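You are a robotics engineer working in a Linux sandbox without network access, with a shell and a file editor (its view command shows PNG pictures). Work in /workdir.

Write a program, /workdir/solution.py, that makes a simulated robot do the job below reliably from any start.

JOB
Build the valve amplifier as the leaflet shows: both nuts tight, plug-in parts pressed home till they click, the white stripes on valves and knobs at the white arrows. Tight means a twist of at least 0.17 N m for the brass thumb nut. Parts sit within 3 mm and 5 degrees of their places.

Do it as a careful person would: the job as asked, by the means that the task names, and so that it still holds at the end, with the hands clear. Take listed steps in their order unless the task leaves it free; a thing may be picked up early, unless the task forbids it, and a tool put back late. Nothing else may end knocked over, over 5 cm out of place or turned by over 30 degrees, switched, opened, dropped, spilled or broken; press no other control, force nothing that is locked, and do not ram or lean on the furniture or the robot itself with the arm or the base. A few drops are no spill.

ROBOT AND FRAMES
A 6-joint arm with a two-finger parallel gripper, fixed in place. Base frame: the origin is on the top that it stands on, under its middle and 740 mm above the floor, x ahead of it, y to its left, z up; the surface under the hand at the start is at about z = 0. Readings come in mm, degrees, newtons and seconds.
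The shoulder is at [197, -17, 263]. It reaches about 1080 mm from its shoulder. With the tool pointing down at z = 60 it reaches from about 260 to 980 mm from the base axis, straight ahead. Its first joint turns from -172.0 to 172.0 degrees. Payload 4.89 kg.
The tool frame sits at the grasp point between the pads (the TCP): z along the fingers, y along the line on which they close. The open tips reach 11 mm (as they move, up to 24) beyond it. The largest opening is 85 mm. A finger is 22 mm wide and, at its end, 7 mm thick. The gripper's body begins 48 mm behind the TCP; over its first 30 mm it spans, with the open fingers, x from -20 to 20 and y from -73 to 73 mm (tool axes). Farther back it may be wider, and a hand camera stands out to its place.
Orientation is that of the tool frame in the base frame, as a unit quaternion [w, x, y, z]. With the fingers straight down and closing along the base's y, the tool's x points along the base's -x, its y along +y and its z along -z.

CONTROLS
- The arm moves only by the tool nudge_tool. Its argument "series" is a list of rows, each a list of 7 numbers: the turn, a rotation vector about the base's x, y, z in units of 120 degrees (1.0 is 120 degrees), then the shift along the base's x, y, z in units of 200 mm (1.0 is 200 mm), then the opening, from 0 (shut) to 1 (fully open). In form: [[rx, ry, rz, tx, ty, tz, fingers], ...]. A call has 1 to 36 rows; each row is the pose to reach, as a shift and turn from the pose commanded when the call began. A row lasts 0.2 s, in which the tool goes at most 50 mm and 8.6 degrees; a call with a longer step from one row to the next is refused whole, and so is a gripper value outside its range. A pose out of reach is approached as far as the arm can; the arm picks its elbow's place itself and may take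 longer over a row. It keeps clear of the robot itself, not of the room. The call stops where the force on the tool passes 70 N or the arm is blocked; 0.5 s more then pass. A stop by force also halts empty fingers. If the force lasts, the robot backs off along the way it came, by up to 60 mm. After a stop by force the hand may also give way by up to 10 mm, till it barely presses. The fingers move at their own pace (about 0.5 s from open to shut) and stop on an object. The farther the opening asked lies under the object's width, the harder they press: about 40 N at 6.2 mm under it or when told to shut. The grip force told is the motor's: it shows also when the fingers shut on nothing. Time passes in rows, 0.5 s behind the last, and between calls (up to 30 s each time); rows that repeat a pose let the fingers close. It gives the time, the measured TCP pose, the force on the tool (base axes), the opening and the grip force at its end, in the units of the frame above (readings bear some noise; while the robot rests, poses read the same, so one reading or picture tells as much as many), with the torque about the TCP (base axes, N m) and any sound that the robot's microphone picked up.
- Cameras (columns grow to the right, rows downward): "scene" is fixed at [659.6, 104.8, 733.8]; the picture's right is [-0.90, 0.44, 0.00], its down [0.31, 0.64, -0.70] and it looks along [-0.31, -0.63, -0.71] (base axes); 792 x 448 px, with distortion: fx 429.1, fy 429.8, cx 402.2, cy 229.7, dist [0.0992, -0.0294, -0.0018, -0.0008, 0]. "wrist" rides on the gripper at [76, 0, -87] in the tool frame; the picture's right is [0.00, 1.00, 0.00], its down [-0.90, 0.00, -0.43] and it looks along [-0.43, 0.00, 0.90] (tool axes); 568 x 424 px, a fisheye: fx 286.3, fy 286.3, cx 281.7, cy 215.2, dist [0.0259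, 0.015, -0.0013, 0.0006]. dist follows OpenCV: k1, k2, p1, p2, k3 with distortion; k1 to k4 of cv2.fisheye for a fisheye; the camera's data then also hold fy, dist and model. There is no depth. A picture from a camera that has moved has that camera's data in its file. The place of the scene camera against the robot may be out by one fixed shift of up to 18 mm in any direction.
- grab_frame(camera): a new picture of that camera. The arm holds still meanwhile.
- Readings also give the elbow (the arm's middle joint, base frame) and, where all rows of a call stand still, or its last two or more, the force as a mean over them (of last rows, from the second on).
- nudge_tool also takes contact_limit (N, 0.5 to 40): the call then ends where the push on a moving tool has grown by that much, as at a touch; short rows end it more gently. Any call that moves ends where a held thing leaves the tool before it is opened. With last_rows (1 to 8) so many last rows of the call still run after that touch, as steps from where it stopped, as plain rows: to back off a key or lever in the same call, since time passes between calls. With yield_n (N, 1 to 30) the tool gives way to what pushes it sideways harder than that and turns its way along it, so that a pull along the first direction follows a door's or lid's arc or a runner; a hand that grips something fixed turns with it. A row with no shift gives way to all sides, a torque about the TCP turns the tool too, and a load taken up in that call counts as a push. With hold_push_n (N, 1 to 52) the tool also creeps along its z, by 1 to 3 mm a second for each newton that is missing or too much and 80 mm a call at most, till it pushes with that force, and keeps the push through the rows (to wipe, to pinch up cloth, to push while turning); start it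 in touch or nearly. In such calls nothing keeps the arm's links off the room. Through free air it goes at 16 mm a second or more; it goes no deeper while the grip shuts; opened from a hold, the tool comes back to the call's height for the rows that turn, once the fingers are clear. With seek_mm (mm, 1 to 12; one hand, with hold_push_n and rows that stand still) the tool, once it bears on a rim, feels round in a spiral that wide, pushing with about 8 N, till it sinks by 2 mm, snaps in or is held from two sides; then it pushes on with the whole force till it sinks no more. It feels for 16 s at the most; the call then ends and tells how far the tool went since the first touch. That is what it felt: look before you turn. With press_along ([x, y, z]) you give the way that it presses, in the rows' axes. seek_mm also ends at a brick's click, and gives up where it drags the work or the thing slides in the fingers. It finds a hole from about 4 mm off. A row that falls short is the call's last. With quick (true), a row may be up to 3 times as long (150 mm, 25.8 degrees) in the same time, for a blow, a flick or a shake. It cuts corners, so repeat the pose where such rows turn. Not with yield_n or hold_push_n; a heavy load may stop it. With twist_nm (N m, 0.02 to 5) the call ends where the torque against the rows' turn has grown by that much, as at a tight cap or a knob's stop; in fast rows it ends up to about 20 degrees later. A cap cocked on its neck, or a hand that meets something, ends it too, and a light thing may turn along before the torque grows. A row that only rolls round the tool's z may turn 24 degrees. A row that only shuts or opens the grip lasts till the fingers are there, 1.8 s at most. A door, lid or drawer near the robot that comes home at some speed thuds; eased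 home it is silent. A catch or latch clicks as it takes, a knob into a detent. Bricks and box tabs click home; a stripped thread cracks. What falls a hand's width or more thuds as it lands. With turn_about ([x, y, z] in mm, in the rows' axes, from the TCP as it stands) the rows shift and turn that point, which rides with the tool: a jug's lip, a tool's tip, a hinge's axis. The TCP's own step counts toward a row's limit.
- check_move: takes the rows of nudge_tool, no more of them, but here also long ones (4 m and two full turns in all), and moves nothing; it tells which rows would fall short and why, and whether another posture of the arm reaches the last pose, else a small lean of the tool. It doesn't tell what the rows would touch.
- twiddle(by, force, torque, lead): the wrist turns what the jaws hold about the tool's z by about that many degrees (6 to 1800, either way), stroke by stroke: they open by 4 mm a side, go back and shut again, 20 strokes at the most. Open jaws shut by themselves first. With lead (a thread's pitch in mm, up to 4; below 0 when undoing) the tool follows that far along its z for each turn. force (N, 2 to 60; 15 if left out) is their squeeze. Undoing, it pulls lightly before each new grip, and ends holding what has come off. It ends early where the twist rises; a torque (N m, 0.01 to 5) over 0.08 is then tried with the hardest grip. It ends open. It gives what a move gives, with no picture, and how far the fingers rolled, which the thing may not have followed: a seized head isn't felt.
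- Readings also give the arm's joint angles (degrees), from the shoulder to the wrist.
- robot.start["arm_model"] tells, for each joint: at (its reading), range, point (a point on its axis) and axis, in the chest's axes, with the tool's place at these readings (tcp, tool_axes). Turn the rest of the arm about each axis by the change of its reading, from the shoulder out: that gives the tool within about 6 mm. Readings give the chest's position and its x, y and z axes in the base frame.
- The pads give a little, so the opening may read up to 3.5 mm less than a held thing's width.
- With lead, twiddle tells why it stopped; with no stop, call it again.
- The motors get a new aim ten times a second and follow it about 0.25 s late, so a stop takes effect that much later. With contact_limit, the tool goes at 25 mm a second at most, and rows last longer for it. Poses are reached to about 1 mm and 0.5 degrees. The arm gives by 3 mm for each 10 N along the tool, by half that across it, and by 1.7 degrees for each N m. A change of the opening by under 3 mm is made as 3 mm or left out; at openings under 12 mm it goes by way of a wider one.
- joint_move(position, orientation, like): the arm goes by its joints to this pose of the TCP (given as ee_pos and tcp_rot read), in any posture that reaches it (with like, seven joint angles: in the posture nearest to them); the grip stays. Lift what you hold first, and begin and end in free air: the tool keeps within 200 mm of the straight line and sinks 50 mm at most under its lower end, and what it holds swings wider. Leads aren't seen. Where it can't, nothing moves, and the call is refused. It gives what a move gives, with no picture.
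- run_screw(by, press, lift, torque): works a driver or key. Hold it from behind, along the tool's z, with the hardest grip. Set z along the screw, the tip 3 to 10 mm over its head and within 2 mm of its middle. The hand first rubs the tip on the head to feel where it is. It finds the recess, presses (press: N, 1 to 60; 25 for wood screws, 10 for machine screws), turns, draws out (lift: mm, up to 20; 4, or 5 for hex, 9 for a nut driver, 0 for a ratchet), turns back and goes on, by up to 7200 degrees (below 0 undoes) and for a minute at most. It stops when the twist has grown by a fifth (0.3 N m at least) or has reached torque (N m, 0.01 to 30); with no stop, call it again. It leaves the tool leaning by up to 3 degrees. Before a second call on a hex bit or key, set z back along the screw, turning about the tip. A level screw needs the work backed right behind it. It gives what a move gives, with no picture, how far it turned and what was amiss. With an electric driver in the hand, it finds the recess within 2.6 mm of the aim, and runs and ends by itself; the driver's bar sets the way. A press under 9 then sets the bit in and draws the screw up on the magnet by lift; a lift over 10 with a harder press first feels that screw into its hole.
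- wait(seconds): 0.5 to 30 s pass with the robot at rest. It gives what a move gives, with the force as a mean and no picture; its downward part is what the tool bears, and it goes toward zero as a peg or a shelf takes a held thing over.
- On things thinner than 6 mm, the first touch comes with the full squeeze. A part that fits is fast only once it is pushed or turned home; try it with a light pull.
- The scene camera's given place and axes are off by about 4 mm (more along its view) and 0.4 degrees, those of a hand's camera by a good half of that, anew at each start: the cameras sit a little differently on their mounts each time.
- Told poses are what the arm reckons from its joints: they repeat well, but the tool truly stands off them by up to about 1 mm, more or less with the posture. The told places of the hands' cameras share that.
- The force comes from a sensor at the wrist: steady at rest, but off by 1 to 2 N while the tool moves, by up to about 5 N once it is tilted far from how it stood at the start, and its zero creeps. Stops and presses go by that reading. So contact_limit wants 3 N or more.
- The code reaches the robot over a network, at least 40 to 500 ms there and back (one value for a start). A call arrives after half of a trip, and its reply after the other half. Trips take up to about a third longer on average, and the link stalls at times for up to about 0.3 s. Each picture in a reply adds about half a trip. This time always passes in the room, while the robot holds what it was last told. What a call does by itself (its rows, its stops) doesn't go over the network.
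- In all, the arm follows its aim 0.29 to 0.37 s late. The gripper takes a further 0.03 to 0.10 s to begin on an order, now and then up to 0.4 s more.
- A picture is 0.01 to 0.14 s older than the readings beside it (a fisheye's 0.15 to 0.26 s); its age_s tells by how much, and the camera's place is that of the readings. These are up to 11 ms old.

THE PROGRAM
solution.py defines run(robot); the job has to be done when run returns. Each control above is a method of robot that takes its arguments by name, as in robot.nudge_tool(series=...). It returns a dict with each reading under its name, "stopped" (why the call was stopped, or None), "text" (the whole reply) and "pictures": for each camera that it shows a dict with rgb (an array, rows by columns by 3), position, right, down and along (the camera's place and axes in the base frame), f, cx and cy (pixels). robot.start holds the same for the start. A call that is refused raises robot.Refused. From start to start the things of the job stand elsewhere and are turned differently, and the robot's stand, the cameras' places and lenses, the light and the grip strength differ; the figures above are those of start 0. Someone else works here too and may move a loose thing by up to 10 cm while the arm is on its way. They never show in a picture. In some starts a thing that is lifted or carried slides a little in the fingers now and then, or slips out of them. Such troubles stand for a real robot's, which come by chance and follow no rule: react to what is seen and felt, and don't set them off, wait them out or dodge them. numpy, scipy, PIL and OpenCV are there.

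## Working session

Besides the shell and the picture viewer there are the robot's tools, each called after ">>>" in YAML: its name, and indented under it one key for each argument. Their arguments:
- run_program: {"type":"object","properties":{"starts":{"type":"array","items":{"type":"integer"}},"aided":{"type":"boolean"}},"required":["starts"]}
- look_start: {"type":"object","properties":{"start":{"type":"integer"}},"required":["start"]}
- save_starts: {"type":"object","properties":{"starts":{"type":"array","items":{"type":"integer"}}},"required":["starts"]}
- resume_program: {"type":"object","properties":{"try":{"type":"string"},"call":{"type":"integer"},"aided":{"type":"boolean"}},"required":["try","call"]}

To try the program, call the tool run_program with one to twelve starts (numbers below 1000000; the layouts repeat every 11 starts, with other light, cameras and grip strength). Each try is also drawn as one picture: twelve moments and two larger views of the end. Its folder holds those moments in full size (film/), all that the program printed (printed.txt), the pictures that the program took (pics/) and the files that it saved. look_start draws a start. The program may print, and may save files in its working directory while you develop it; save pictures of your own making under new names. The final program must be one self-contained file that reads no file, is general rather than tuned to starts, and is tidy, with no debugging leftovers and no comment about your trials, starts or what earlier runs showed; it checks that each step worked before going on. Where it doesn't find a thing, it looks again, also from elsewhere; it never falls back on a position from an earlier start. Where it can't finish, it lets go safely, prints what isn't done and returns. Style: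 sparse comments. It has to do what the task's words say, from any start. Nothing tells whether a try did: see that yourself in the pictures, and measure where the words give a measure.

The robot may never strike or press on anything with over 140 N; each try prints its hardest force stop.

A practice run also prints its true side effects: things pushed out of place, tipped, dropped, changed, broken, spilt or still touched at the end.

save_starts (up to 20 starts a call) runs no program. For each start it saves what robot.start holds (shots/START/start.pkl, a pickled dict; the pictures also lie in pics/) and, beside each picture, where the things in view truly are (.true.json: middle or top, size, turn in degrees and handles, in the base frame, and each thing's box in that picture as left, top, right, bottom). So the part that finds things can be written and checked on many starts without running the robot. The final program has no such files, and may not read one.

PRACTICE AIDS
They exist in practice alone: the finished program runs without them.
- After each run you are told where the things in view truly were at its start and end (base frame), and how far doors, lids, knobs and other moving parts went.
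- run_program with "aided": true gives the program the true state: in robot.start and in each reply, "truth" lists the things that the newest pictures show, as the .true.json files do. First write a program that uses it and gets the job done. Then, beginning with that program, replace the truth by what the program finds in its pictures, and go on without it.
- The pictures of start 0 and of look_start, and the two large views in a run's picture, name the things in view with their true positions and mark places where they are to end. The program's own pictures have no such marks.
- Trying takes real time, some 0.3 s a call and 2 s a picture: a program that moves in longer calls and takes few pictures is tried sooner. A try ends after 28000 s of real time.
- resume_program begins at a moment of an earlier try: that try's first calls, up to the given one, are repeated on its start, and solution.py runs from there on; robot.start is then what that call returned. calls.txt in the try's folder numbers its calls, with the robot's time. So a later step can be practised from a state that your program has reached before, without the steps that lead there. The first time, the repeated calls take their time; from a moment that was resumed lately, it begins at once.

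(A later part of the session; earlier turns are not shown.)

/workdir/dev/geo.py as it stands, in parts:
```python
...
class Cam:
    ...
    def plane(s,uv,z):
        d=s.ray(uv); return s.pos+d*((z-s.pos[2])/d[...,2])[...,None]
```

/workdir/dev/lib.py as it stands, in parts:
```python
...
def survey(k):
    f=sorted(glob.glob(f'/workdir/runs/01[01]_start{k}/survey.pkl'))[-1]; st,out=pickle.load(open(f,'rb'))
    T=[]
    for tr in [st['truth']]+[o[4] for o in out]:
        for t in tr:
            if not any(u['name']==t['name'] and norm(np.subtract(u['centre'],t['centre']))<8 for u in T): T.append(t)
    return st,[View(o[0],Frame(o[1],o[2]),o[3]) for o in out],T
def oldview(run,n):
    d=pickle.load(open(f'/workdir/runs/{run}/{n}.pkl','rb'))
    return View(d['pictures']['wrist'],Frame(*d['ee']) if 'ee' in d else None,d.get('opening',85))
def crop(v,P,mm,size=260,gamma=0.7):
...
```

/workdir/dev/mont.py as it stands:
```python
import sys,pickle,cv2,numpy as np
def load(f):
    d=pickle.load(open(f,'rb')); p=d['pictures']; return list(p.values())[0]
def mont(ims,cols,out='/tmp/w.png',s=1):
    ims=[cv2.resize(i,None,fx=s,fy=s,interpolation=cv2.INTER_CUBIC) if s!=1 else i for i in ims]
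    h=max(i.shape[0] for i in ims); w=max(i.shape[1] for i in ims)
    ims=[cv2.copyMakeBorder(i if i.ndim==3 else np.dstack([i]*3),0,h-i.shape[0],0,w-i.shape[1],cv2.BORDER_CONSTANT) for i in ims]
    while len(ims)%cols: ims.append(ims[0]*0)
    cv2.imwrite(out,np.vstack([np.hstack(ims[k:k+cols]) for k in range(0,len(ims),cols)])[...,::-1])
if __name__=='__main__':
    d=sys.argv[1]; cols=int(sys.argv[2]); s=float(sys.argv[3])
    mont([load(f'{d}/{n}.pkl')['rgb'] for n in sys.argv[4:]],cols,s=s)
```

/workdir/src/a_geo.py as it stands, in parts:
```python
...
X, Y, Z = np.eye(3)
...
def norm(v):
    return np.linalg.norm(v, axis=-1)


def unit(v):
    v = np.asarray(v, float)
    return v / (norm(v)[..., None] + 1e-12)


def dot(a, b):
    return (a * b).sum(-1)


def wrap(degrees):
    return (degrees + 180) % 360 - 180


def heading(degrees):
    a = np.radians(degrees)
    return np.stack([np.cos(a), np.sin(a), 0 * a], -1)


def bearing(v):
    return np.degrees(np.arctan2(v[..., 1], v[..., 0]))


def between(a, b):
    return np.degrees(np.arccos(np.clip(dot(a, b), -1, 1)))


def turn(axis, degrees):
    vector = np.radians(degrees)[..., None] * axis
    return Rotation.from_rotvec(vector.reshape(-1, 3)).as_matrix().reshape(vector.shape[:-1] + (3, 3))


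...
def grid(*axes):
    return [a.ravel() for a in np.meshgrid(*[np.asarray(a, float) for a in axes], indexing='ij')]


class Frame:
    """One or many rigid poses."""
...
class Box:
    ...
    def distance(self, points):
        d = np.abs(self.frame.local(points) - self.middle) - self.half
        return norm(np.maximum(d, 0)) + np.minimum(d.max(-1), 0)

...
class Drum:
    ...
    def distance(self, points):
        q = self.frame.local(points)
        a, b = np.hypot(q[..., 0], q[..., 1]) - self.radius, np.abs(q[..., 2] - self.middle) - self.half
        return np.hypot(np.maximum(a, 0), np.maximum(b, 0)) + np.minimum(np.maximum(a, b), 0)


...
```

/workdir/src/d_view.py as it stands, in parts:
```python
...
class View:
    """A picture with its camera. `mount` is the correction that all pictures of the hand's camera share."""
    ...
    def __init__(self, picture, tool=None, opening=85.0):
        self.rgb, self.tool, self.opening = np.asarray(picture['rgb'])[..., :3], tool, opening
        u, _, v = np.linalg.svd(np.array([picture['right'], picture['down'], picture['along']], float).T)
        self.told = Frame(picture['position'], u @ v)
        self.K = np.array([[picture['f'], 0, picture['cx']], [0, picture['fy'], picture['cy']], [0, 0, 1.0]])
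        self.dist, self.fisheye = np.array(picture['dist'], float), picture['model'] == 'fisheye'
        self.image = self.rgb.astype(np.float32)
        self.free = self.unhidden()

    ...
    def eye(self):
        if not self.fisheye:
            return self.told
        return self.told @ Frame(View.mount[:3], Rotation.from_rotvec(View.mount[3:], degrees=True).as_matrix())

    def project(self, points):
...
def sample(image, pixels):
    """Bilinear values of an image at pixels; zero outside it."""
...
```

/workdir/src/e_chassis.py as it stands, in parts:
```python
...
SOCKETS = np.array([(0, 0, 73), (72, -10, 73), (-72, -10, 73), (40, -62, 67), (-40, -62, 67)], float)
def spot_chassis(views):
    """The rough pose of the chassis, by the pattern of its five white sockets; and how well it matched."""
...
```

View /tmp/w.png

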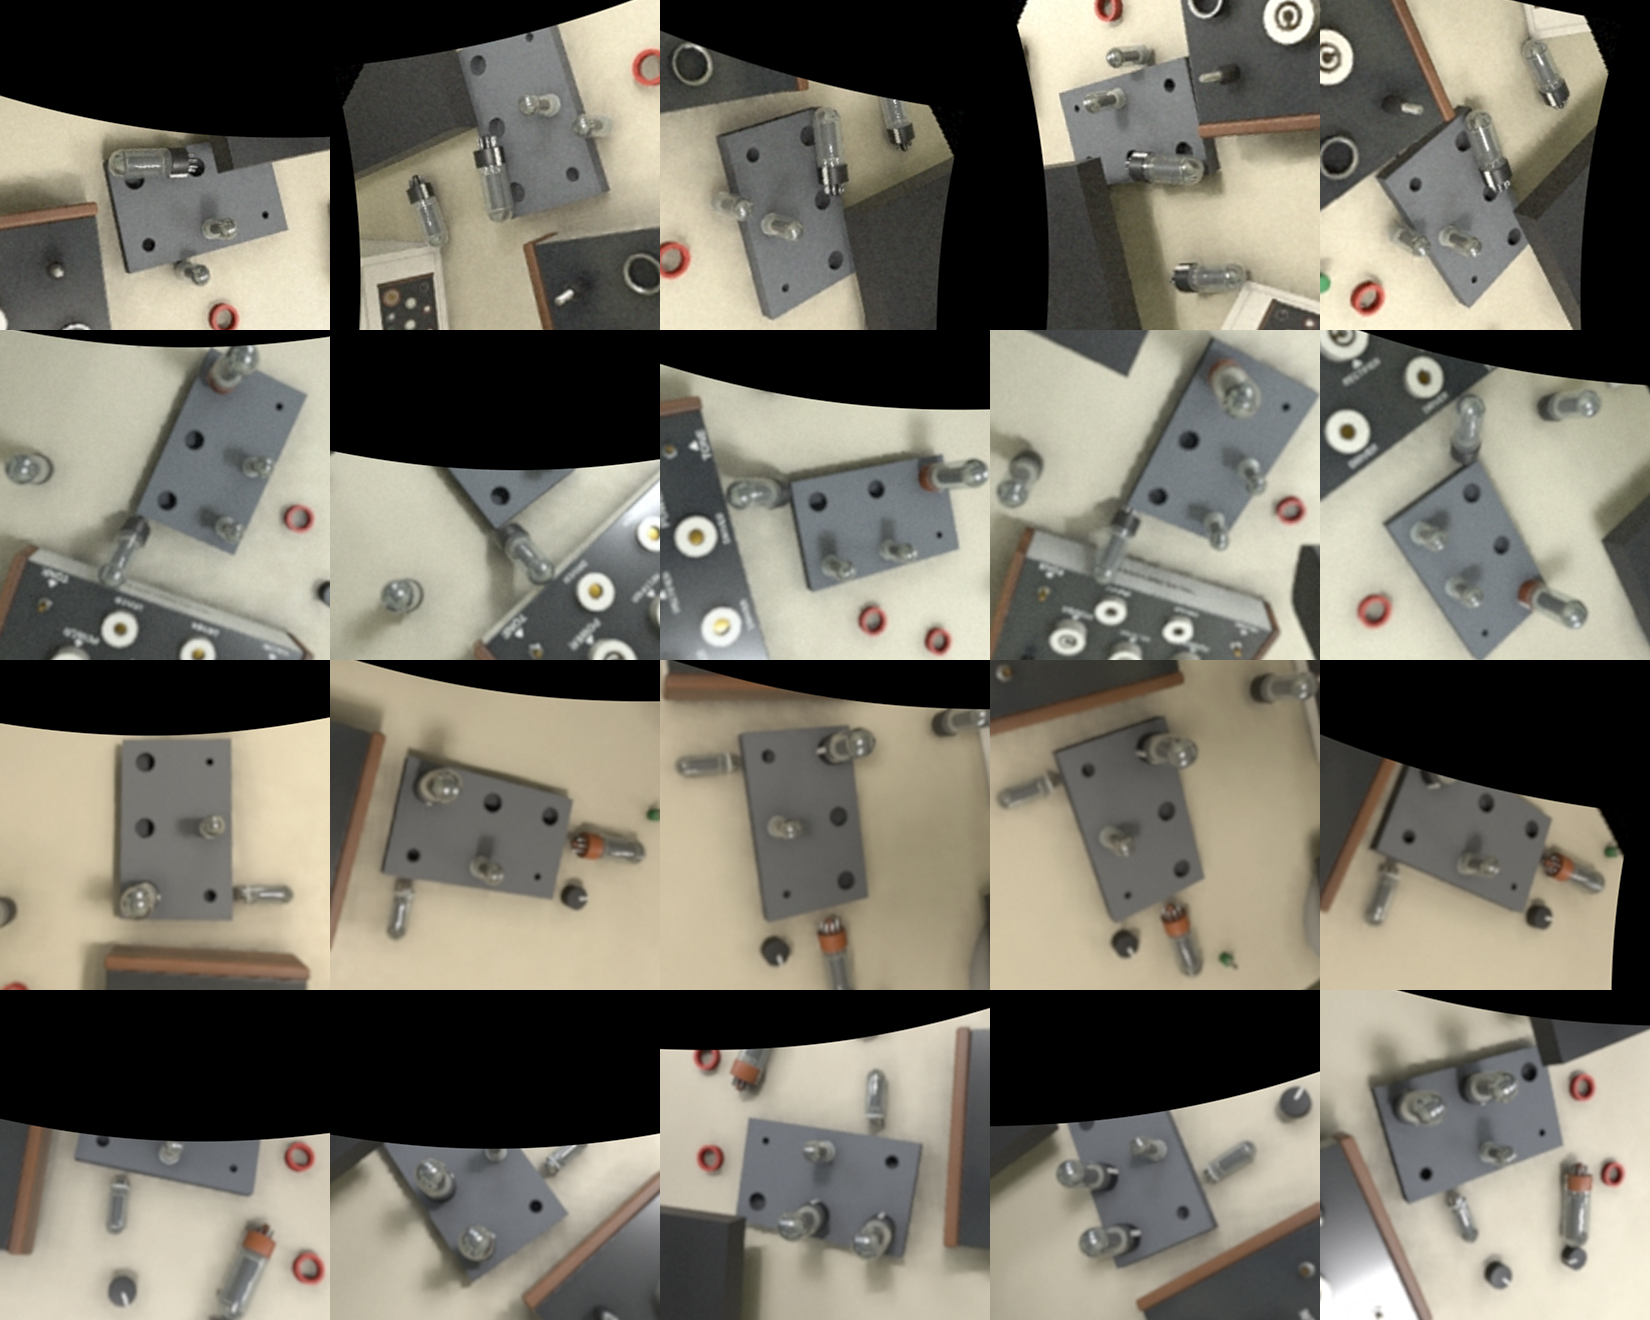

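```bash
cd /workdir; cat > /tmp/t.py <<'E'
exec(open('/workdir/dev/lib.py').read())
ims=[]
def best(k,c,mm,obl=0):
    st,V,T=survey(k); c=np.array(c,float)
    V=[v for v in V if sample(v.free,v.project(c+[[0,0,0],[30,30,0],[-30,-30,0],[30,-30,0],[-30,30,0]])).min()>0.9]; V.sort(key=lambda v:norm(v.eye.p-c)*(-1 if obl else 1))
    v=V[min(obl,len(V)-1)]; print(k,norm(v.eye.p-c),between(unit(v.eye.p-c),Z)); return crop(v,c,mm,400,0.8)[0]
ims=[best(4,(198,-79,16),60),best(7,(695,606,16),60),best(8,(71,-258,15),60),best(9,(393,-250,10),40),best(3,(126,-266,35),60),best(1,(308,-912,14),40,1),best(7,(578,399,14),25,1),best(1,(372,-840,7),25,1)]
for r,n in (('008_start0','tr0_b'),('008_start0','tr0_d'),('008_start0','nut0_g0'),('009_start0','fu_b')): ims.append(cv2.resize(oldview(r,n).rgb[130:330,182:382],(400,400),interpolation=cv2.INTER_CUBIC))
mont(ims,4)
E
python3 /tmp/t.py
```

```text
4 431.0403229397454 14.558638483762959
7 469.0715190671887 27.199970419162504
8 432.1542432974597 14.75677122516991
9 434.3460486754772 12.711739815886702
3 496.3144366225911 36.454515526957834
1 655.0740797802948 50.1452501690608
7 583.9115258324672 44.10313326318744
1 617.7082240022388 46.29534864165031
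```

View /tmp/w.png

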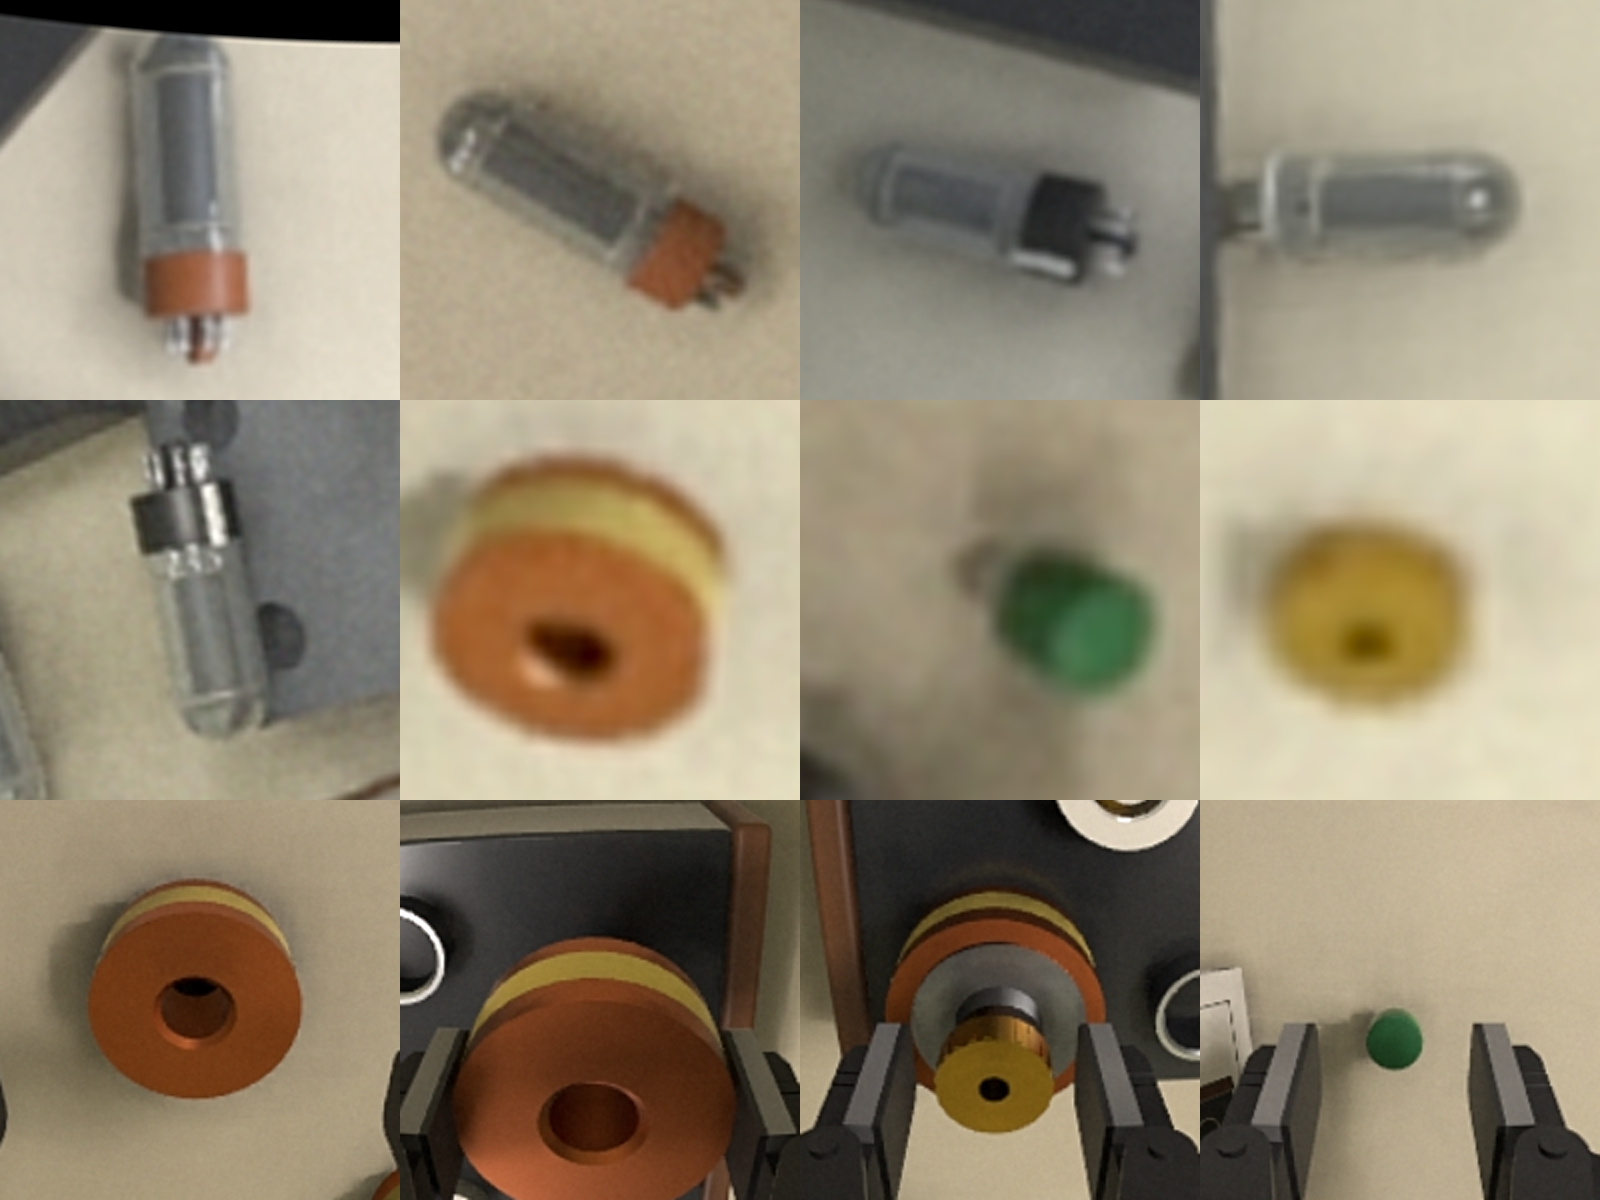

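```bash
cd /workdir; cat dev/ba1.py; cat > /tmp/t.py <<'E'
exec(open('/workdir/dev/lib.py').read())
mont([oldview(r,n).rgb[:300,84:484] for r,n in (('004_start0','d0'),('004_start0','d2'),('009_start11','pw_d'),('009_start11','dr_d'),('009_start11','kn_d'),('008_start0','pl0_d'))],3,s=1.35)
E
python3 /tmp/t.py
```

```text
from ba0 import *
import copy
F={'rect':[0,0,72,19.5,10.5],'pwR':[72,-10,72,19.5,10.5],'pwL':[-72,-10,72,19.5,10.5],'drR':[40,-62,66,16,6.5],'drL':[-40,-62,66,16,6.5],'capR':[43,58,70,15,13],'capL':[-43,58,70,15,13]}
names=list(F)
x0=np.r_[np.zeros(6),np.array([F[n] for n in names]).ravel()]
x0[6::5]+=0.8; x0[7::5]+=0.8
ang=np.linspace(0,2*np.pi,48,endpoint=False); U=np.c_[np.cos(ang),np.sin(ang),0*ang]
def cam(n,x):
    c=copy.copy(C[n]); c.pos=c.pos+c.R@x[:3]; c.R=c.R@Rot.from_rotvec(x[3:6]/100).as_matrix(); return c
def pts(x,i,j):
    f=x[6+5*i:11+5*i]; return (f[:3]+U*f[3+j])@R.T+o
G={n:cv2.GaussianBlur(C[n].rgb.astype(np.float32).min(2),(0,0),0.6) for n in N}
x=x0.copy()
for it,w in enumerate((5,3,2,1.5,1.5)):
    obs=[]
    for n in N:
        c=cam(n,x)
        for i,nm in enumerate(names):
            for j in (0,1):
                P=pts(x,i,j); uv=c.project(P); t=np.roll(uv,-1,0)-np.roll(uv,1,0); nr=np.c_[t[:,1],-t[:,0]]; nr/=np.linalg.norm(nr,axis=1,keepdims=True)
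                nr*=np.sign(((uv-uv.mean(0))*nr).sum(1))[:,None]
                s=np.arange(-w-1,w+1.01,0.25); q=uv[:,None]+s[None,:,None]*nr[:,None]
                v=map_coordinates(G[n],[q[...,1],q[...,0]],order=3,mode='nearest'); g=(v[:,4:]-v[:,:-4])*(1 if j else -1); s=s[2:-2]
                k=g[:,1:-1].argmax(1)+1; r=np.arange(len(k)); a,b,cc=g[r,k-1],g[r,k],g[r,k+1]
                off=s[k]+0.25*0.5*(a-cc)/np.minimum(a-2*b+cc,-1e-6)
                ok=(b>15)&(b>=a)&(b>=cc)&(uv[:,1]>5)&(uv[:,1]<380)&(uv[:,0]>10)&(uv[:,0]<555)&((uv[:,1]<250)|(abs(uv[:,0]-282)<85))
                if ok.sum()>20: obs.append((n,i,j,ok,(uv+off[:,None]*nr)[ok],nr[ok]))
    def res(x):
        cs={n:cam(n,x) for n in N}
        return np.concatenate([((cs[n].project(pts(x,i,j)[ok])-uv)*nr).sum(1) for n,i,j,ok,uv,nr in obs]+[x[:6]*0.1])
    s=least_squares(res,x,loss='cauchy',f_scale=0.3); x=s.x
    print(it,len(s.fun),np.median(abs(s.fun)),x[:6])
for i,nm in enumerate(names): print(nm,x[6+5*i:11+5*i])
k=0
for n in N:
    r=[];J=[]
    c=cam(n,x)
    for m,i,j,ok,uv,nr in obs:
        if m==n:
            P=pts(x,i,j)[ok]; r.append(((c.project(P)-uv)*nr).sum(1)); J.append(np.stack([((c.project(P+e)-c.project(P))*nr).sum(1) for e in np.eye(3)],1))
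    r=np.concatenate(r);J=np.concatenate(J); g=abs(r)<1
    print(n,len(r),np.linalg.lstsq(J[g],-r[g],rcond=None)[0])
np.save('/workdir/dev/cal0.npy',x[:6])
```

View /tmp/w.png

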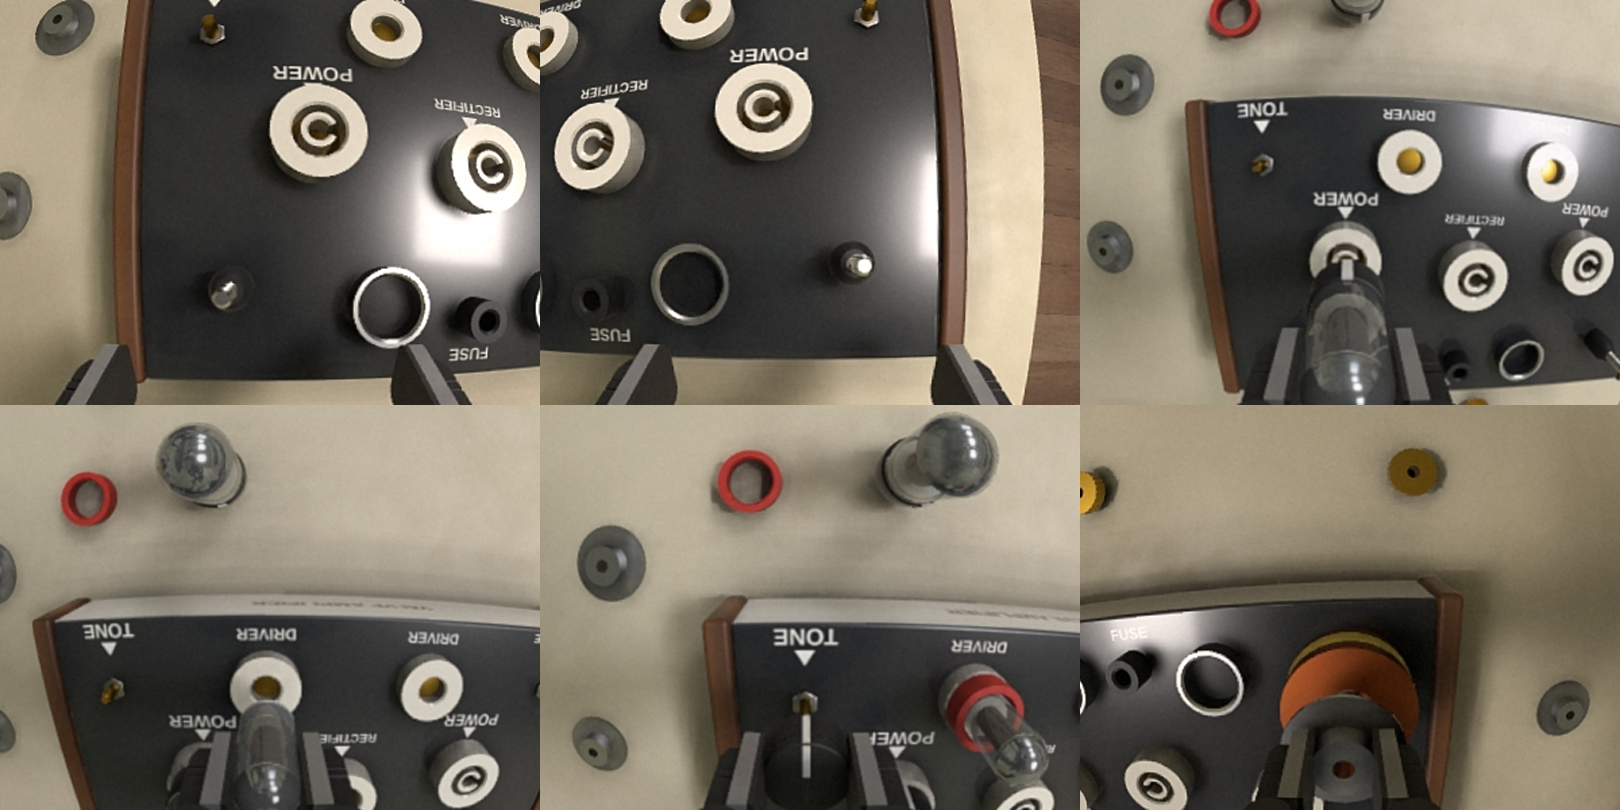

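```bash
cd /workdir; cat >> src/e_chassis.py <<'E'
# Rims on the chassis: x, y, z, radius, and whether the bright side is the inner one.
RIMS = np.array([(*s, r, sign) for s in SOCKETS[:3] for r, sign in ((18.7, 1), (10.45, -1))]
                + [(*s, r, sign) for s in SOCKETS[3:] for r, sign in ((16.16, 1), (6.85, -1))]
                + [(x, 58, 70, r, sign) for x in (-43, 43) for r, sign in ((15.9, 1), (13, -1))])


def find_edges(view, points, outward, reach):
    """The strongest step from bright to dark along `outward` near each point: pixels, normals, and which were found."""
    pixels = view.project(points)
    along = unit(view.project(points + 0.1 * np.cross(Z, outward)) - pixels)
    normals = along[:, ::-1] * [1, -1]
    normals *= np.sign(dot(normals, view.project(points + 0.1 * outward) - pixels))[:, None]
    steps = np.arange(-reach - 0.75, reach + 0.76, 0.25)
    profile = ndimage.gaussian_filter1d(sample(view.smooth.min(-1), pixels[:, None] + steps[:, None] * normals[:, None]), 1.5)
    fall = profile[:, :-4] - profile[:, 4:]
    k, i = fall[:, 1:-1].argmax(1) + 1, np.arange(len(points))
    a, b, c = fall[i, k - 1], fall[i, k], fall[i, k + 1]
    offset = steps[k + 2] + 0.125 * (a - c) / np.minimum(a - 2 * b + c, -1e-6)
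    return pixels + offset[:, None] * normals, normals, (b > 8) & (b >= a) & (b >= c) & (sample(view.free, pixels) > 0.99)


def fit_chassis(chassis, views, reaches, calibrate=False, covers=()):
    """Fits the chassis to its rims, and with them the camera's mount. Also gives the share of rims that then fit."""
    ring = heading(np.arange(0, 360, 10.0))
    points = (RIMS[:, None, :3] + RIMS[:, None, 3:4] * ring).reshape(-1, 3)
    outward = (RIMS[:, None, 4:] * ring).reshape(-1, 3)
    state = np.r_[chassis.p, bearing(chassis.R[:, 0]), View.mount if calibrate else []]

    def posed(state):
        if calibrate:
            View.mount = state[4:]
        return Frame(state[:3], turn(Z, state[3]))

    def misfit(state):
        frame = posed(state)
        return np.concatenate([dot(view.project(frame.world(p)) - pixels, normals) for view, p, pixels, normals in edges]
                              + [[(state[2] - chassis.p[2]) * (0.2 if calibrate else 5)], state[4:7] * 0.1, state[7:]])

    for reach in reaches:
        frame, edges, total = posed(state), [], 0
        for view in views:
            world = frame.world(points)
            pixels, normals, found = find_edges(view, world, outward @ frame.R.T, reach)
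            in_sight = sample(view.free, view.project(world)) > 0.99
            for cover in covers:
                line = world + unit(view.eye.p - world) * np.arange(0, 140, 7.0)[:, None, None]
                in_sight &= cover.distance(line).min(0) > 1
            found &= in_sight
            total += in_sight.sum()
            edges.append((view, points[found], pixels[found], normals[found]))
        if total < 60:
            return chassis, None
        fit = least_squares(misfit, state, loss='cauchy', f_scale=0.12 * reach + 0.1, max_nfev=12)
        state = fit.x
    return posed(state), (np.abs(fit.fun) < 0.8).sum() / total


E
sed -i 's/^        self.free = self.unhidden()/        self.smooth = cv2.GaussianBlur(self.image, (0, 0), 0.6)\n&/' src/d_view.py
cat > /tmp/t.py <<'E'
exec(open('/workdir/dev/lib.py').read())
out={}
for k in range(11):
    st,V,T=survey(k); View.mount=np.zeros(6); t0=time.time()
    t=[x for x in T if 'chassis' in x['name']][0]; o=np.array(t['centre'])+turn(Z,t['yaw'])@[-0.5,2.65,-52]
    F,sc=spot_chassis([View(st['pictures']['scene'])]); near=sorted(V,key=lambda v:norm(v.project(F.p)-[282,170]))[:4]
    F2,sc2=spot_chassis(near)
    F3,q=fit_chassis(F2,V,(5,3)); F3,q=fit_chassis(F3,V,(3,2,1.5),True)
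    print(k,f'{sc2:.2f}',(F2.p-o).round(0),F3.p-o,round(wrap(bearing(F3.R[:,0])-t['yaw']),2),f'{q:.2f}',View.mount,f'{time.time()-t0:.1f}s'); out[k]=(F3.p,F3.R,View.mount)
pickle.dump(out,open('/workdir/dev/chassis.pkl','wb'))
E
python3 /tmp/t.py; python3 -c "
import numpy as np; print(np.load('/workdir/dev/cal0.npy'))"
```

```text
0 0.87 [0. 1. 0.] [ 0.19  0.22 15.25] 0.2 0.96 [  2.3    7.59 -12.11   0.05  -0.04  -0.09] 2.1s
1 0.86 [0. 3. 0.] [  0.34  -0.65 -12.09] 0.04 0.95 [ 2.06 -1.81 12.69  0.22 -0.01 -0.08] 2.1s
2 0.84 [ 2. -0.  0.] [-0.79  0.65 44.55] 0.15 0.88 [  0.13  16.9  -36.39  -0.25   0.05   0.13] 2.0s
3 0.87 [3. 2. 0.] [ 0.76 -0.06 85.49] -0.23 0.94 [ -0.56  37.39 -76.15   0.12  -0.11  -0.02] 2.2s
4 0.88 [-3.  4.  0.] [-0.22 -0.03 50.98] -0.26 0.93 [  1.01  23.62 -47.49  -0.26   0.34   0.09] 2.1s
5 0.87 [ 0.  3. -0.] [ 0.54 -0.63 -3.92] 0.0 0.94 [ 1.72  0.64  0.55 -0.04  0.04 -0.1 ] 2.1s
6 0.88 [ 3. -1.  0.] [1.61 0.55 3.23] 0.13 0.89 [-1.62 -0.53  2.28 -0.3  -0.08 -0.05] 2.2s
7 0.85 [4. 6. 0.] [-0.38  2.84  4.51] 0.31 0.95 [ 3.13 -0.05  1.87 -0.31 -0.04 -0.36] 2.1s
8 0.89 [-1. -2.  0.] [-0.    0.7  -1.36] -0.17 0.80 [ 2.3  -3.96 -2.36 -0.28  0.03 -0.  ] 2.0s
9 0.85 [-3. -3.  0.] [-0.24 -1.78 57.42] -0.24 0.94 [  2.45  24.52 -48.48   0.05   0.01   0.07] 2.0s
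10 0.86 [-1.  0.  0.] [-0.23  0.84  0.59] -0.29 0.90 [ 2.28  1.11  1.44  0.22 -0.15  0.17] 2.4s
[ 1.58257246  1.85153668  1.42497953  0.25004612 -0.02000019 -0.03630598]
```

```bash
cd /workdir; python3 - <<'E'
s=open('src/e_chassis.py').read()
s=s.replace("np.r_[chassis.p, bearing","np.r_[chassis.p[:2], bearing").replace("View.mount = state[4:]","View.mount = state[3:]").replace("Frame(state[:3], turn(Z, state[3]))","Frame([*state[:2], 0], turn(Z, state[2]))")
s=s.replace("[[(state[2] - chassis.p[2]) * (0.2 if calibrate else 5)], state[4:7] * 0.1, state[7:]])","[state[3:6] * 0.1, state[6:]])")
s=s.replace("(np.abs(fit.fun) < 0.8).sum() / total","(np.abs(fit.fun[:len(fit.fun) - len(state) + 3]) < 0.8).sum() / total")
open('src/e_chassis.py','w').write(s)
E
python3 /tmp/t.py
```

```text
0 0.87 [0. 1. 0.] [0.24 0.21 0.  ] 0.21 0.96 [ 2.18  1.08  1.62  0.06 -0.02 -0.08] 2.1s
1 0.86 [0. 3. 0.] [ 0.4  -0.79  0.  ] 0.03 0.93 [ 1.54  3.34  1.76  0.2   0.06 -0.03] 2.0s
2 0.84 [ 2. -0.  0.] [-0.9   0.61  0.  ] 0.16 0.88 [ 0.13 -1.98  3.76 -0.21  0.06  0.12] 2.0s
3 0.87 [3. 2. 0.] [0.96 0.29 0.  ] -0.19 0.90 [-0.23 -0.61  0.71 -0.05 -0.1  -0.07] 2.2s
4 0.88 [-3.  4.  0.] [-0.12  0.16  0.  ] -0.23 0.92 [ 1.2   1.33 -1.16 -0.29  0.32  0.06] 1.8s
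5 0.87 [ 0.  3. -0.] [ 0.6  -0.47 -0.  ] 0.04 0.91 [ 0.93  2.14 -2.97 -0.06  0.16 -0.08] 1.9s
6 0.88 [ 3. -1.  0.] [1.61 0.54 0.  ] 0.14 0.88 [-1.62 -1.93  5.2  -0.3  -0.08 -0.05] 2.0s
7 0.85 [4. 6. 0.] [-0.38  2.84  0.  ] 0.31 0.95 [ 3.18 -1.98  5.94 -0.3  -0.04 -0.37] 1.8s
8 0.89 [-1. -2.  0.] [-0.   0.7  0. ] -0.17 0.80 [ 2.32 -3.38 -3.58 -0.28  0.03 -0.  ] 1.6s
9 0.85 [-3. -3.  0.] [ 0.   -1.81  0.  ] -0.22 0.93 [ 2.92  0.03  3.3   0.07 -0.02  0.05] 1.6s
10 0.86 [-1.  0.  0.] [-0.19  0.89  0.  ] -0.26 0.86 [ 2.79  0.28  1.65  0.11 -0.19  0.1 ] 1.8s
```

```bash
cd /workdir; cat > src/f_kinds.py <<'E'
# ---------------------------------------------------------------- the parts

class Kind:
    """A round part: stacked drums (radius, low, high, colour) from its foot up, the last one perhaps domed."""

    def __init__(self, name, drums, rims, seats, hold, face=(), domed=False, keyed=False, nest=None):
        self.name, self.drums, self.face, self.domed, self.keyed, self.nest = name, drums, face, domed, keyed, nest
        self.rims, self.seats, self.hold = np.array(rims, float), np.array(seats, float), hold
        self.radius = max(drum[0] for drum in drums)
        self.length = drums[-1][2] + domed * drums[-1][0]
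        self.width = 2 * max(r for r, low, high, _ in drums if low <= hold <= high)
        self.skin = self.shown = None

    def within(self, points, margin):
        r, z = np.hypot(points[..., 0], points[..., 1]), points[..., 2]
        inside = np.any([(r < radius - margin) & (z > low + margin) & (z < high - margin) for radius, low, high, _ in self.drums], 0)
        radius, _, high, _ = self.drums[-1]
        return inside | self.domed & (np.hypot(r, z - high) < radius - margin)

    def hidden(self, points, eye):
        return self.within(points + unit(eye - points) * np.arange(1.0, 80, 1.5)[:, None, None], 0.25).any(0)

    def prepare(self):
        """For views from every 6 degrees off the axis: points spread over what shows, their colours, and which edges show."""
        self.skin, self.shown = [], []
        steps = np.linspace(-1, 1, 61)
        for angle in np.radians(np.arange(0.5, 181, 6)):
            sight, across = np.array([np.sin(angle), 0, np.cos(angle)]), np.array([np.cos(angle), 0, -np.sin(angle)])
            a, b = grid(steps * (self.radius * abs(sight[2]) + self.length / 2 * abs(sight[0])), steps[::2] * self.radius)
            depth = np.arange(1, -1, -0.01)[:, None, None] * np.hypot(self.length / 2, self.radius)
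            path = self.length / 2 * Z + a[:, None] * across + b[:, None] * Y + depth * sight
            inside = self.within(path, 0)
            points = path[inside.argmax(0), np.arange(len(a))][inside.any(0)]
            colours = np.full(len(points), self.drums[-1][3])
            for _, low, high, colour in self.drums:
                colours[(points[:, 2] >= low) & (points[:, 2] <= high)] = colour
            on_face = (points[:, 2] > self.length - 0.8) | (points[:, 2] < 0.8)
            for radius, colour in self.face:
                colours[on_face & (norm(points[:, :2]) < radius)] = colour
            keep = np.nonzero(colours != OPEN)[0]
            keep = keep[(np.arange(96) * 0.618034 % 1 * len(keep)).astype(int)]
            self.skin.append((points[keep], colours[keep]))
            eye = self.length / 2 * Z + 220 * sight
            points, _, real = self.outline(eye[None])
            self.shown.append(real[0] & ~self.hidden(points[0], eye))
        self.skin, self.shown = [np.array(column) for column in zip(*self.skin)], np.array(self.shown)

    def outline(self, eyes):
        """Edge points and their tangents in the part's frame, for eyes in its x-z plane."""
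        ring, n = heading(np.arange(7.5, 360, 15)), len(eyes)
        points = [np.broadcast_to(r * ring + z * Z, (n, 24, 3)) for r, z in self.rims]
        tangents = [np.broadcast_to(np.cross(Z, ring), (n, 24, 3))] * len(points)
        for radius, low, high, colour in self.drums:
            if high - low > 12 and colour != OPEN:
                heights = np.arange(low + 2, high - 1, 4.0)[:, None] * Z
                angle = np.degrees(np.arccos(np.minimum(radius / np.maximum(eyes[:, :1], 1e-3), 1)))
                points += [radius * heading(side * angle) + heights for side in (1, -1)]
                tangents += [np.broadcast_to(Z, points[-1].shape)] * 2
        real = [np.broadcast_to(eyes[:, :1] > 2 * self.radius if t.ndim and t[0, 0, 2] else True, t.shape[:2]) for t in tangents]
        if self.domed:
            radius, _, high, _ = self.drums[-1]
            sight = unit(eyes - high * Z)[:, None]
            spokes = ring[:, :1] * np.cross(Y, sight) + ring[:, 1:2] * Y
            points.append(high * Z + radius * (spokes + sight * radius / norm(eyes - high * Z)[:, None, None]))
            tangents.append(np.cross(sight, spokes))
            real.append(spokes[..., 2] > -0.2)
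        return [np.concatenate(column, 1) for column in (points, tangents, real)]


OPEN, TABLE, FOAM, BLACK, GLASS, STEEL, ORANGE, BAND, BRASS, RED, BLUE, GREEN, RUST, WHITE = range(-1, 13)

TRANSFORMER = Kind('ring transformer', [(27, 0, 6, ORANGE), (27.4, 6, 22, BAND), (27, 22, 28, ORANGE)],
                   [(27, 26.5), (27.4, 22), (27.4, 6), (8.5, 26.5)], [(105, 50, 58), (-105, 50, 58)], 14, face=[(9, OPEN)])
PLATE = Kind('clamp plate', [(20.5, 0, 2.5, STEEL), (10, 2.5, 11, STEEL)],
             [(20.5, 2.5), (10, 11), (3.2, 11)], [(105, 50, 86), (-105, 50, 86)], 7, face=[(3, BLACK)])
NUT = Kind('thumb nut', [(12, 0, 14, BRASS)], [(12, 14), (12, 0), (3, 14)], [(105, 50, 97), (-105, 50, 97)], 7, face=[(3, OPEN)])
FUSE = Kind('fuse carrier', [(3, 0, 16, OPEN), (7.8, 16, 28, GREEN)], [(7.8, 28), (7.8, 16)], [(0, 64, 58)], 22, nest=4)
CAPACITOR = Kind('capacitor', [(12.5, 0, 45, BLUE)], [(12.5, 45), (10.5, 45), (12.5, 0)], [(43, 58, 58), (-43, 58, 58)], 33,
                 face=[(10.5, STEEL)])
RECTIFIER = Kind('rectifier', [(9, 0, 14, OPEN), (16, 14, 32, RUST), (14.5, 32, 87.5, GLASS)], [(16, 14), (16, 32)],
                 [(0, 0, 59)], 74, domed=True, keyed=True, nest=6)
POWER = Kind('power valve', [(9, 0, 14, OPEN), (16, 14, 32, BLACK), (14.5, 32, 77.5, GLASS)], [(16, 14), (16, 32)],
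             [(72, -10, 59), (-72, -10, 59)], 66, domed=True, keyed=True, nest=6)
DRIVER = Kind('driver valve', [(5, 0, 7, OPEN), (10.5, 7, 46.5, GLASS)], [(10.5, 7)], [(40, -62, 60), (-40, -62, 60)], 38,
              domed=True, nest=13)
RING = Kind('damper ring', [(15.3, 0, 12, RED)], [(15.3, 12), (11, 12), (15.3, 0)], [(40, -62, 67), (-40, -62, 67)], 6,
            face=[(11, OPEN)])
KNOB = Kind('knob', [(14, 0, 18, BLACK)], [(14, 18), (14, 0)], [(115, -60, 61), (-115, -60, 61)], 10, keyed=True)
STEPS = [TRANSFORMER, PLATE, NUT, FUSE, CAPACITOR, RECTIFIER, POWER, DRIVER, RING, KNOB]


def facing(kind, feet, axes, eye):
    """Frames of parts with their x toward the eye, the eye in them, and the index of that view."""
    height = dot(eye - feet, axes)
    side = eye - feet - height[:, None] * axes + 1e-3
    u = unit(side)
    index = np.round(np.degrees(np.arctan2(norm(side), height - kind.length / 2)) / 6).astype(int)
    return Frame(feet, np.stack([u, np.cross(axes, u), axes], -1)), np.c_[norm(side), 0 * height, height], index


E
cat >> dev/lib.py <<'E'
KN={'ring t':TRANSFORMER,'clamp ':PLATE,'brass ':NUT,'fuse c':FUSE,'blue c':CAPACITOR,'rectif':RECTIFIER,'power ':POWER,'driver':DRIVER,'red da':RING,'black ':KNOB}
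def chassis_of(k):
    p,R,m=pickle.load(open('/workdir/dev/chassis.pkl','rb'))[k]; View.mount=m; return Frame(p,R)
E
cat > /tmp/t.py <<'E'
exec(open('/workdir/dev/lib.py').read())
t0=time.time()
for K in STEPS: K.prepare()
print(time.time()-t0)
D={}
for k in range(11):
    st,V,T=survey(k); F=chassis_of(k); refs=[]
    if k==0: T+=[dict(name='fuse c',centre=[51,-439,14],tilt=0),dict(name='rectif',centre=[187,-195,57],tilt=0)]
    if k==4: T+=[dict(name='fuse c',centre=[403,-300,14],tilt=0)]
    if k==7: T+=[dict(name='fuse c',centre=[578,399,14],tilt=0)]
    if k==1: T+=[dict(name='rectif',centre=[241,-187,57],tilt=0)]
    if k==10: T+=[dict(name='rectif',centre=[237,-195,57],tilt=0)]
    for v in V:
        L=np.log(v.smooth+10); f=np.dstack([L.mean(-1),L[...,0]-L[...,1],L[...,2]-L[...,1]])
        x,y=grid(np.arange(-450,451,15),np.arange(-450,451,15)); P=F.world(np.c_[x,y,0*x]); P=P[(np.hypot(x,y)<450)&((abs(x)>200)|(abs(y)>140))]
        px=v.project(P); g=sample(f,px)[sample(v.free,px)>0.99]; ref=np.median(g[g[:,0]>np.median(g[:,0])],0); refs.append(ref)
        f-=ref; tex=np.sqrt(np.maximum(cv2.GaussianBlur(f[...,0]**2,(0,0),1.5)-cv2.GaussianBlur(f[...,0],(0,0),1.5)**2,0)); f=np.dstack([f,np.log(tex+0.01)]).astype(np.float32)
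        for t in T:
            K=KN.get(t['name'][:6])
            if K is None or t['tilt']: continue
            foot=np.array([t['centre']])-K.length/2*Z; Fr,e,i=facing(K,foot,Z[None],v.eye.p)
            px=v.project(Fr.world(K.skin[0][i]))[0]; ok=sample(v.free,px)>0.99
            if norm(e[0])>600: continue
            for c in set(K.skin[1][i[0]]): D.setdefault((int(c),K.name[:5]),[]).append(sample(f,px)[ok&(K.skin[1][i[0]]==c)])
            if t['centre'][2]<30:
              for nm,rr in (('near',6),('far',25)):
                px=v.project(foot+heading(np.arange(0,360,15.))*(K.radius+rr+K.length*e[0,0]/e[0,2]*0.7)); D.setdefault((0,nm),[]).append(sample(f,px)[sample(v.free,px)>0.99])
            if K is DRIVER and t['centre'][2]>40:
                px=v.project(foot+7*Z+heading(t['yaw']+np.arange(60,130,5.))*40); D.setdefault((1,'foam'),[]).append(sample(f,px)[sample(v.free,px)>0.99])
    print(k,np.median(refs,0),np.std(refs,0),np.exp(np.max(refs,0)[0])-10)
for key in sorted(D):
    g=np.concatenate(D[key]); q=np.percentile(g,[5,25,50,75,95],axis=0); print(key,len(g),*[q[:,j].round(2) for j in range(4)])
pickle.dump(D,open('/tmp/D.pkl','wb'))
E
python3 /tmp/t.py
```

```text
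2.9711804389953613
0 [ 5.29  0.08 -0.16] [0.04 0.   0.01] 202.44409
1 [ 5.41  0.03 -0.14] [0.05 0.   0.01] 237.41861
2 [ 5.23  0.08 -0.2 ] [0.08 0.   0.01] 200.61781
3 [ 5.4   0.05 -0.17] [0.04 0.   0.01] 232.53593
4 [ 5.34  0.04 -0.13] [0.04 0.   0.01] 212.69885
5 [ 5.31  0.07 -0.18] [0.06 0.   0.  ] 214.74612
6 [ 5.36  0.04 -0.12] [0.06 0.   0.01] 228.43353
7 [ 5.12  0.09 -0.18] [0.04 0.   0.  ] 163.04076
8 [ 5.12  0.02 -0.08] [0.06 0.   0.01] 177.67783
9 [ 5.23  0.04 -0.16] [0.05 0.   0.  ] 190.67117
10 [ 5.39  0.   -0.12] [0.07 0.   0.01] 233.38828
(0, 'far') 19978 [-0.61 -0.14 -0.07 -0.01  0.06] [-0.02 -0.    0.    0.01  0.02] [-0.04 -0.02 -0.01  0.    0.03] [-4.35 -4.2  -4.05 -3.78 -2.08]
(0, 'near') 20057 [-0.63 -0.21 -0.12 -0.05  0.02] [-0.02 -0.    0.    0.01  0.05] [-0.07 -0.02 -0.    0.01  0.04] [-4.04 -3.66 -3.29 -2.55 -1.54]
(1, 'foam') 1193 [-0.88 -0.76 -0.7  -0.65 -0.59] [-0.08 -0.07 -0.07 -0.06 -0.05] [0.09 0.14 0.15 0.16 0.18] [-3.97 -3.7  -3.42 -3.12 -1.89]
(2, 'clamp') 323 [-1.36 -1.12 -0.85 -0.64 -0.2 ] [-0.06 -0.05 -0.04 -0.03 -0.01] [-0.14 -0.06 -0.02  0.06  0.14] [-1.91 -1.54 -1.31 -1.06 -0.64]
(2, 'knob') 7380 [-1.57 -1.17 -0.89 -0.63 -0.23] [-0.05 -0.04 -0.02 -0.    0.03] [-0.04  0.02  0.07  0.11  0.14] [-2.57 -1.74 -1.35 -1.06 -0.76]
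(2, 'power') 2252 [-1.99 -1.59 -1.28 -0.94 -0.49] [-0.08 -0.06 -0.04 -0.    0.02] [-0.05  0.    0.08  0.13  0.17] [-2.08 -1.62 -1.37 -1.16 -0.86]
(3, 'drive') 12765 [-1.04 -0.8  -0.65 -0.47 -0.24] [-0.07 -0.06 -0.04 -0.03 -0.01] [0.   0.03 0.06 0.09 0.12] [-2.67 -2.28 -2.   -1.71 -1.36]
(3, 'power') 8455 [-1.13 -0.86 -0.7  -0.57 -0.3 ] [-0.07 -0.05 -0.04 -0.02 -0.01] [-0.01  0.02  0.05  0.08  0.12] [-2.73 -2.25 -1.92 -1.63 -1.3 ]
(3, 'recti') 1208 [-1.14 -0.89 -0.7  -0.54 -0.31] [-0.06 -0.05 -0.03 -0.01  0.08] [-0.02  0.01  0.03  0.06  0.1 ] [-2.57 -2.21 -1.9  -1.63 -1.28]
(4, 'capac') 4213 [-0.61 -0.45 -0.31 -0.16  0.13] [-0.11 -0.07 -0.05 -0.04 -0.03] [-0.02  0.04  0.09  0.15  0.24] [-3.32 -2.71 -2.3  -1.92 -1.34]
(4, 'clamp') 11743 [-0.86 -0.69 -0.56 -0.36  0.12] [-0.06 -0.05 -0.04 -0.03 -0.02] [-0.04 -0.01  0.03  0.09  0.14] [-3.27 -2.55 -2.15 -1.79 -1.39]
(5, 'ring ') 9883 [-1.23 -1.05 -0.93 -0.74 -0.38] [0.17 0.45 0.53 0.55 0.56] [-0.65 -0.58 -0.52 -0.43 -0.19] [-3.6  -2.91 -2.18 -1.62 -1.15]
(6, 'ring ') 2133 [-1.06 -0.89 -0.76 -0.61 -0.44] [0.12 0.16 0.21 0.29 0.41] [-0.58 -0.51 -0.44 -0.32 -0.17] [-2.78 -2.23 -1.94 -1.7  -1.43]
(7, 'thumb') 13398 [-1.14 -0.9  -0.73 -0.53 -0.11] [0.01 0.12 0.18 0.2  0.22] [-0.99 -0.87 -0.68 -0.36 -0.07] [-2.49 -1.99 -1.66 -1.43 -1.19]
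(8, 'dampe') 14178 [-1.2  -0.88 -0.7  -0.54 -0.28] [0.19 0.39 0.54 0.67 0.83] [-0.07 -0.02  0.    0.02  0.05] [-2.23 -1.67 -1.35 -1.09 -0.79]
(9, 'capac') 9164 [-1.17 -0.96 -0.76 -0.52 -0.26] [-0.24 -0.13 -0.07 -0.03 -0.01] [0.04 0.12 0.22 0.36 0.52] [-2.84 -2.3  -1.97 -1.6  -1.18]
(10, 'fuse ') 1940 [-1.09 -0.89 -0.73 -0.53 -0.29] [-0.7  -0.56 -0.4  -0.26 -0.13] [-0.34 -0.29 -0.23 -0.14 -0.07] [-2.71 -2.04 -1.64 -1.37 -1.14]
(11, 'recti') 323 [-1.67 -1.39 -1.17 -0.84 -0.56] [0.01 0.08 0.17 0.32 0.46] [-0.23 -0.1   0.    0.05  0.1 ] [-2.35 -2.01 -1.76 -1.54 -1.24]
```

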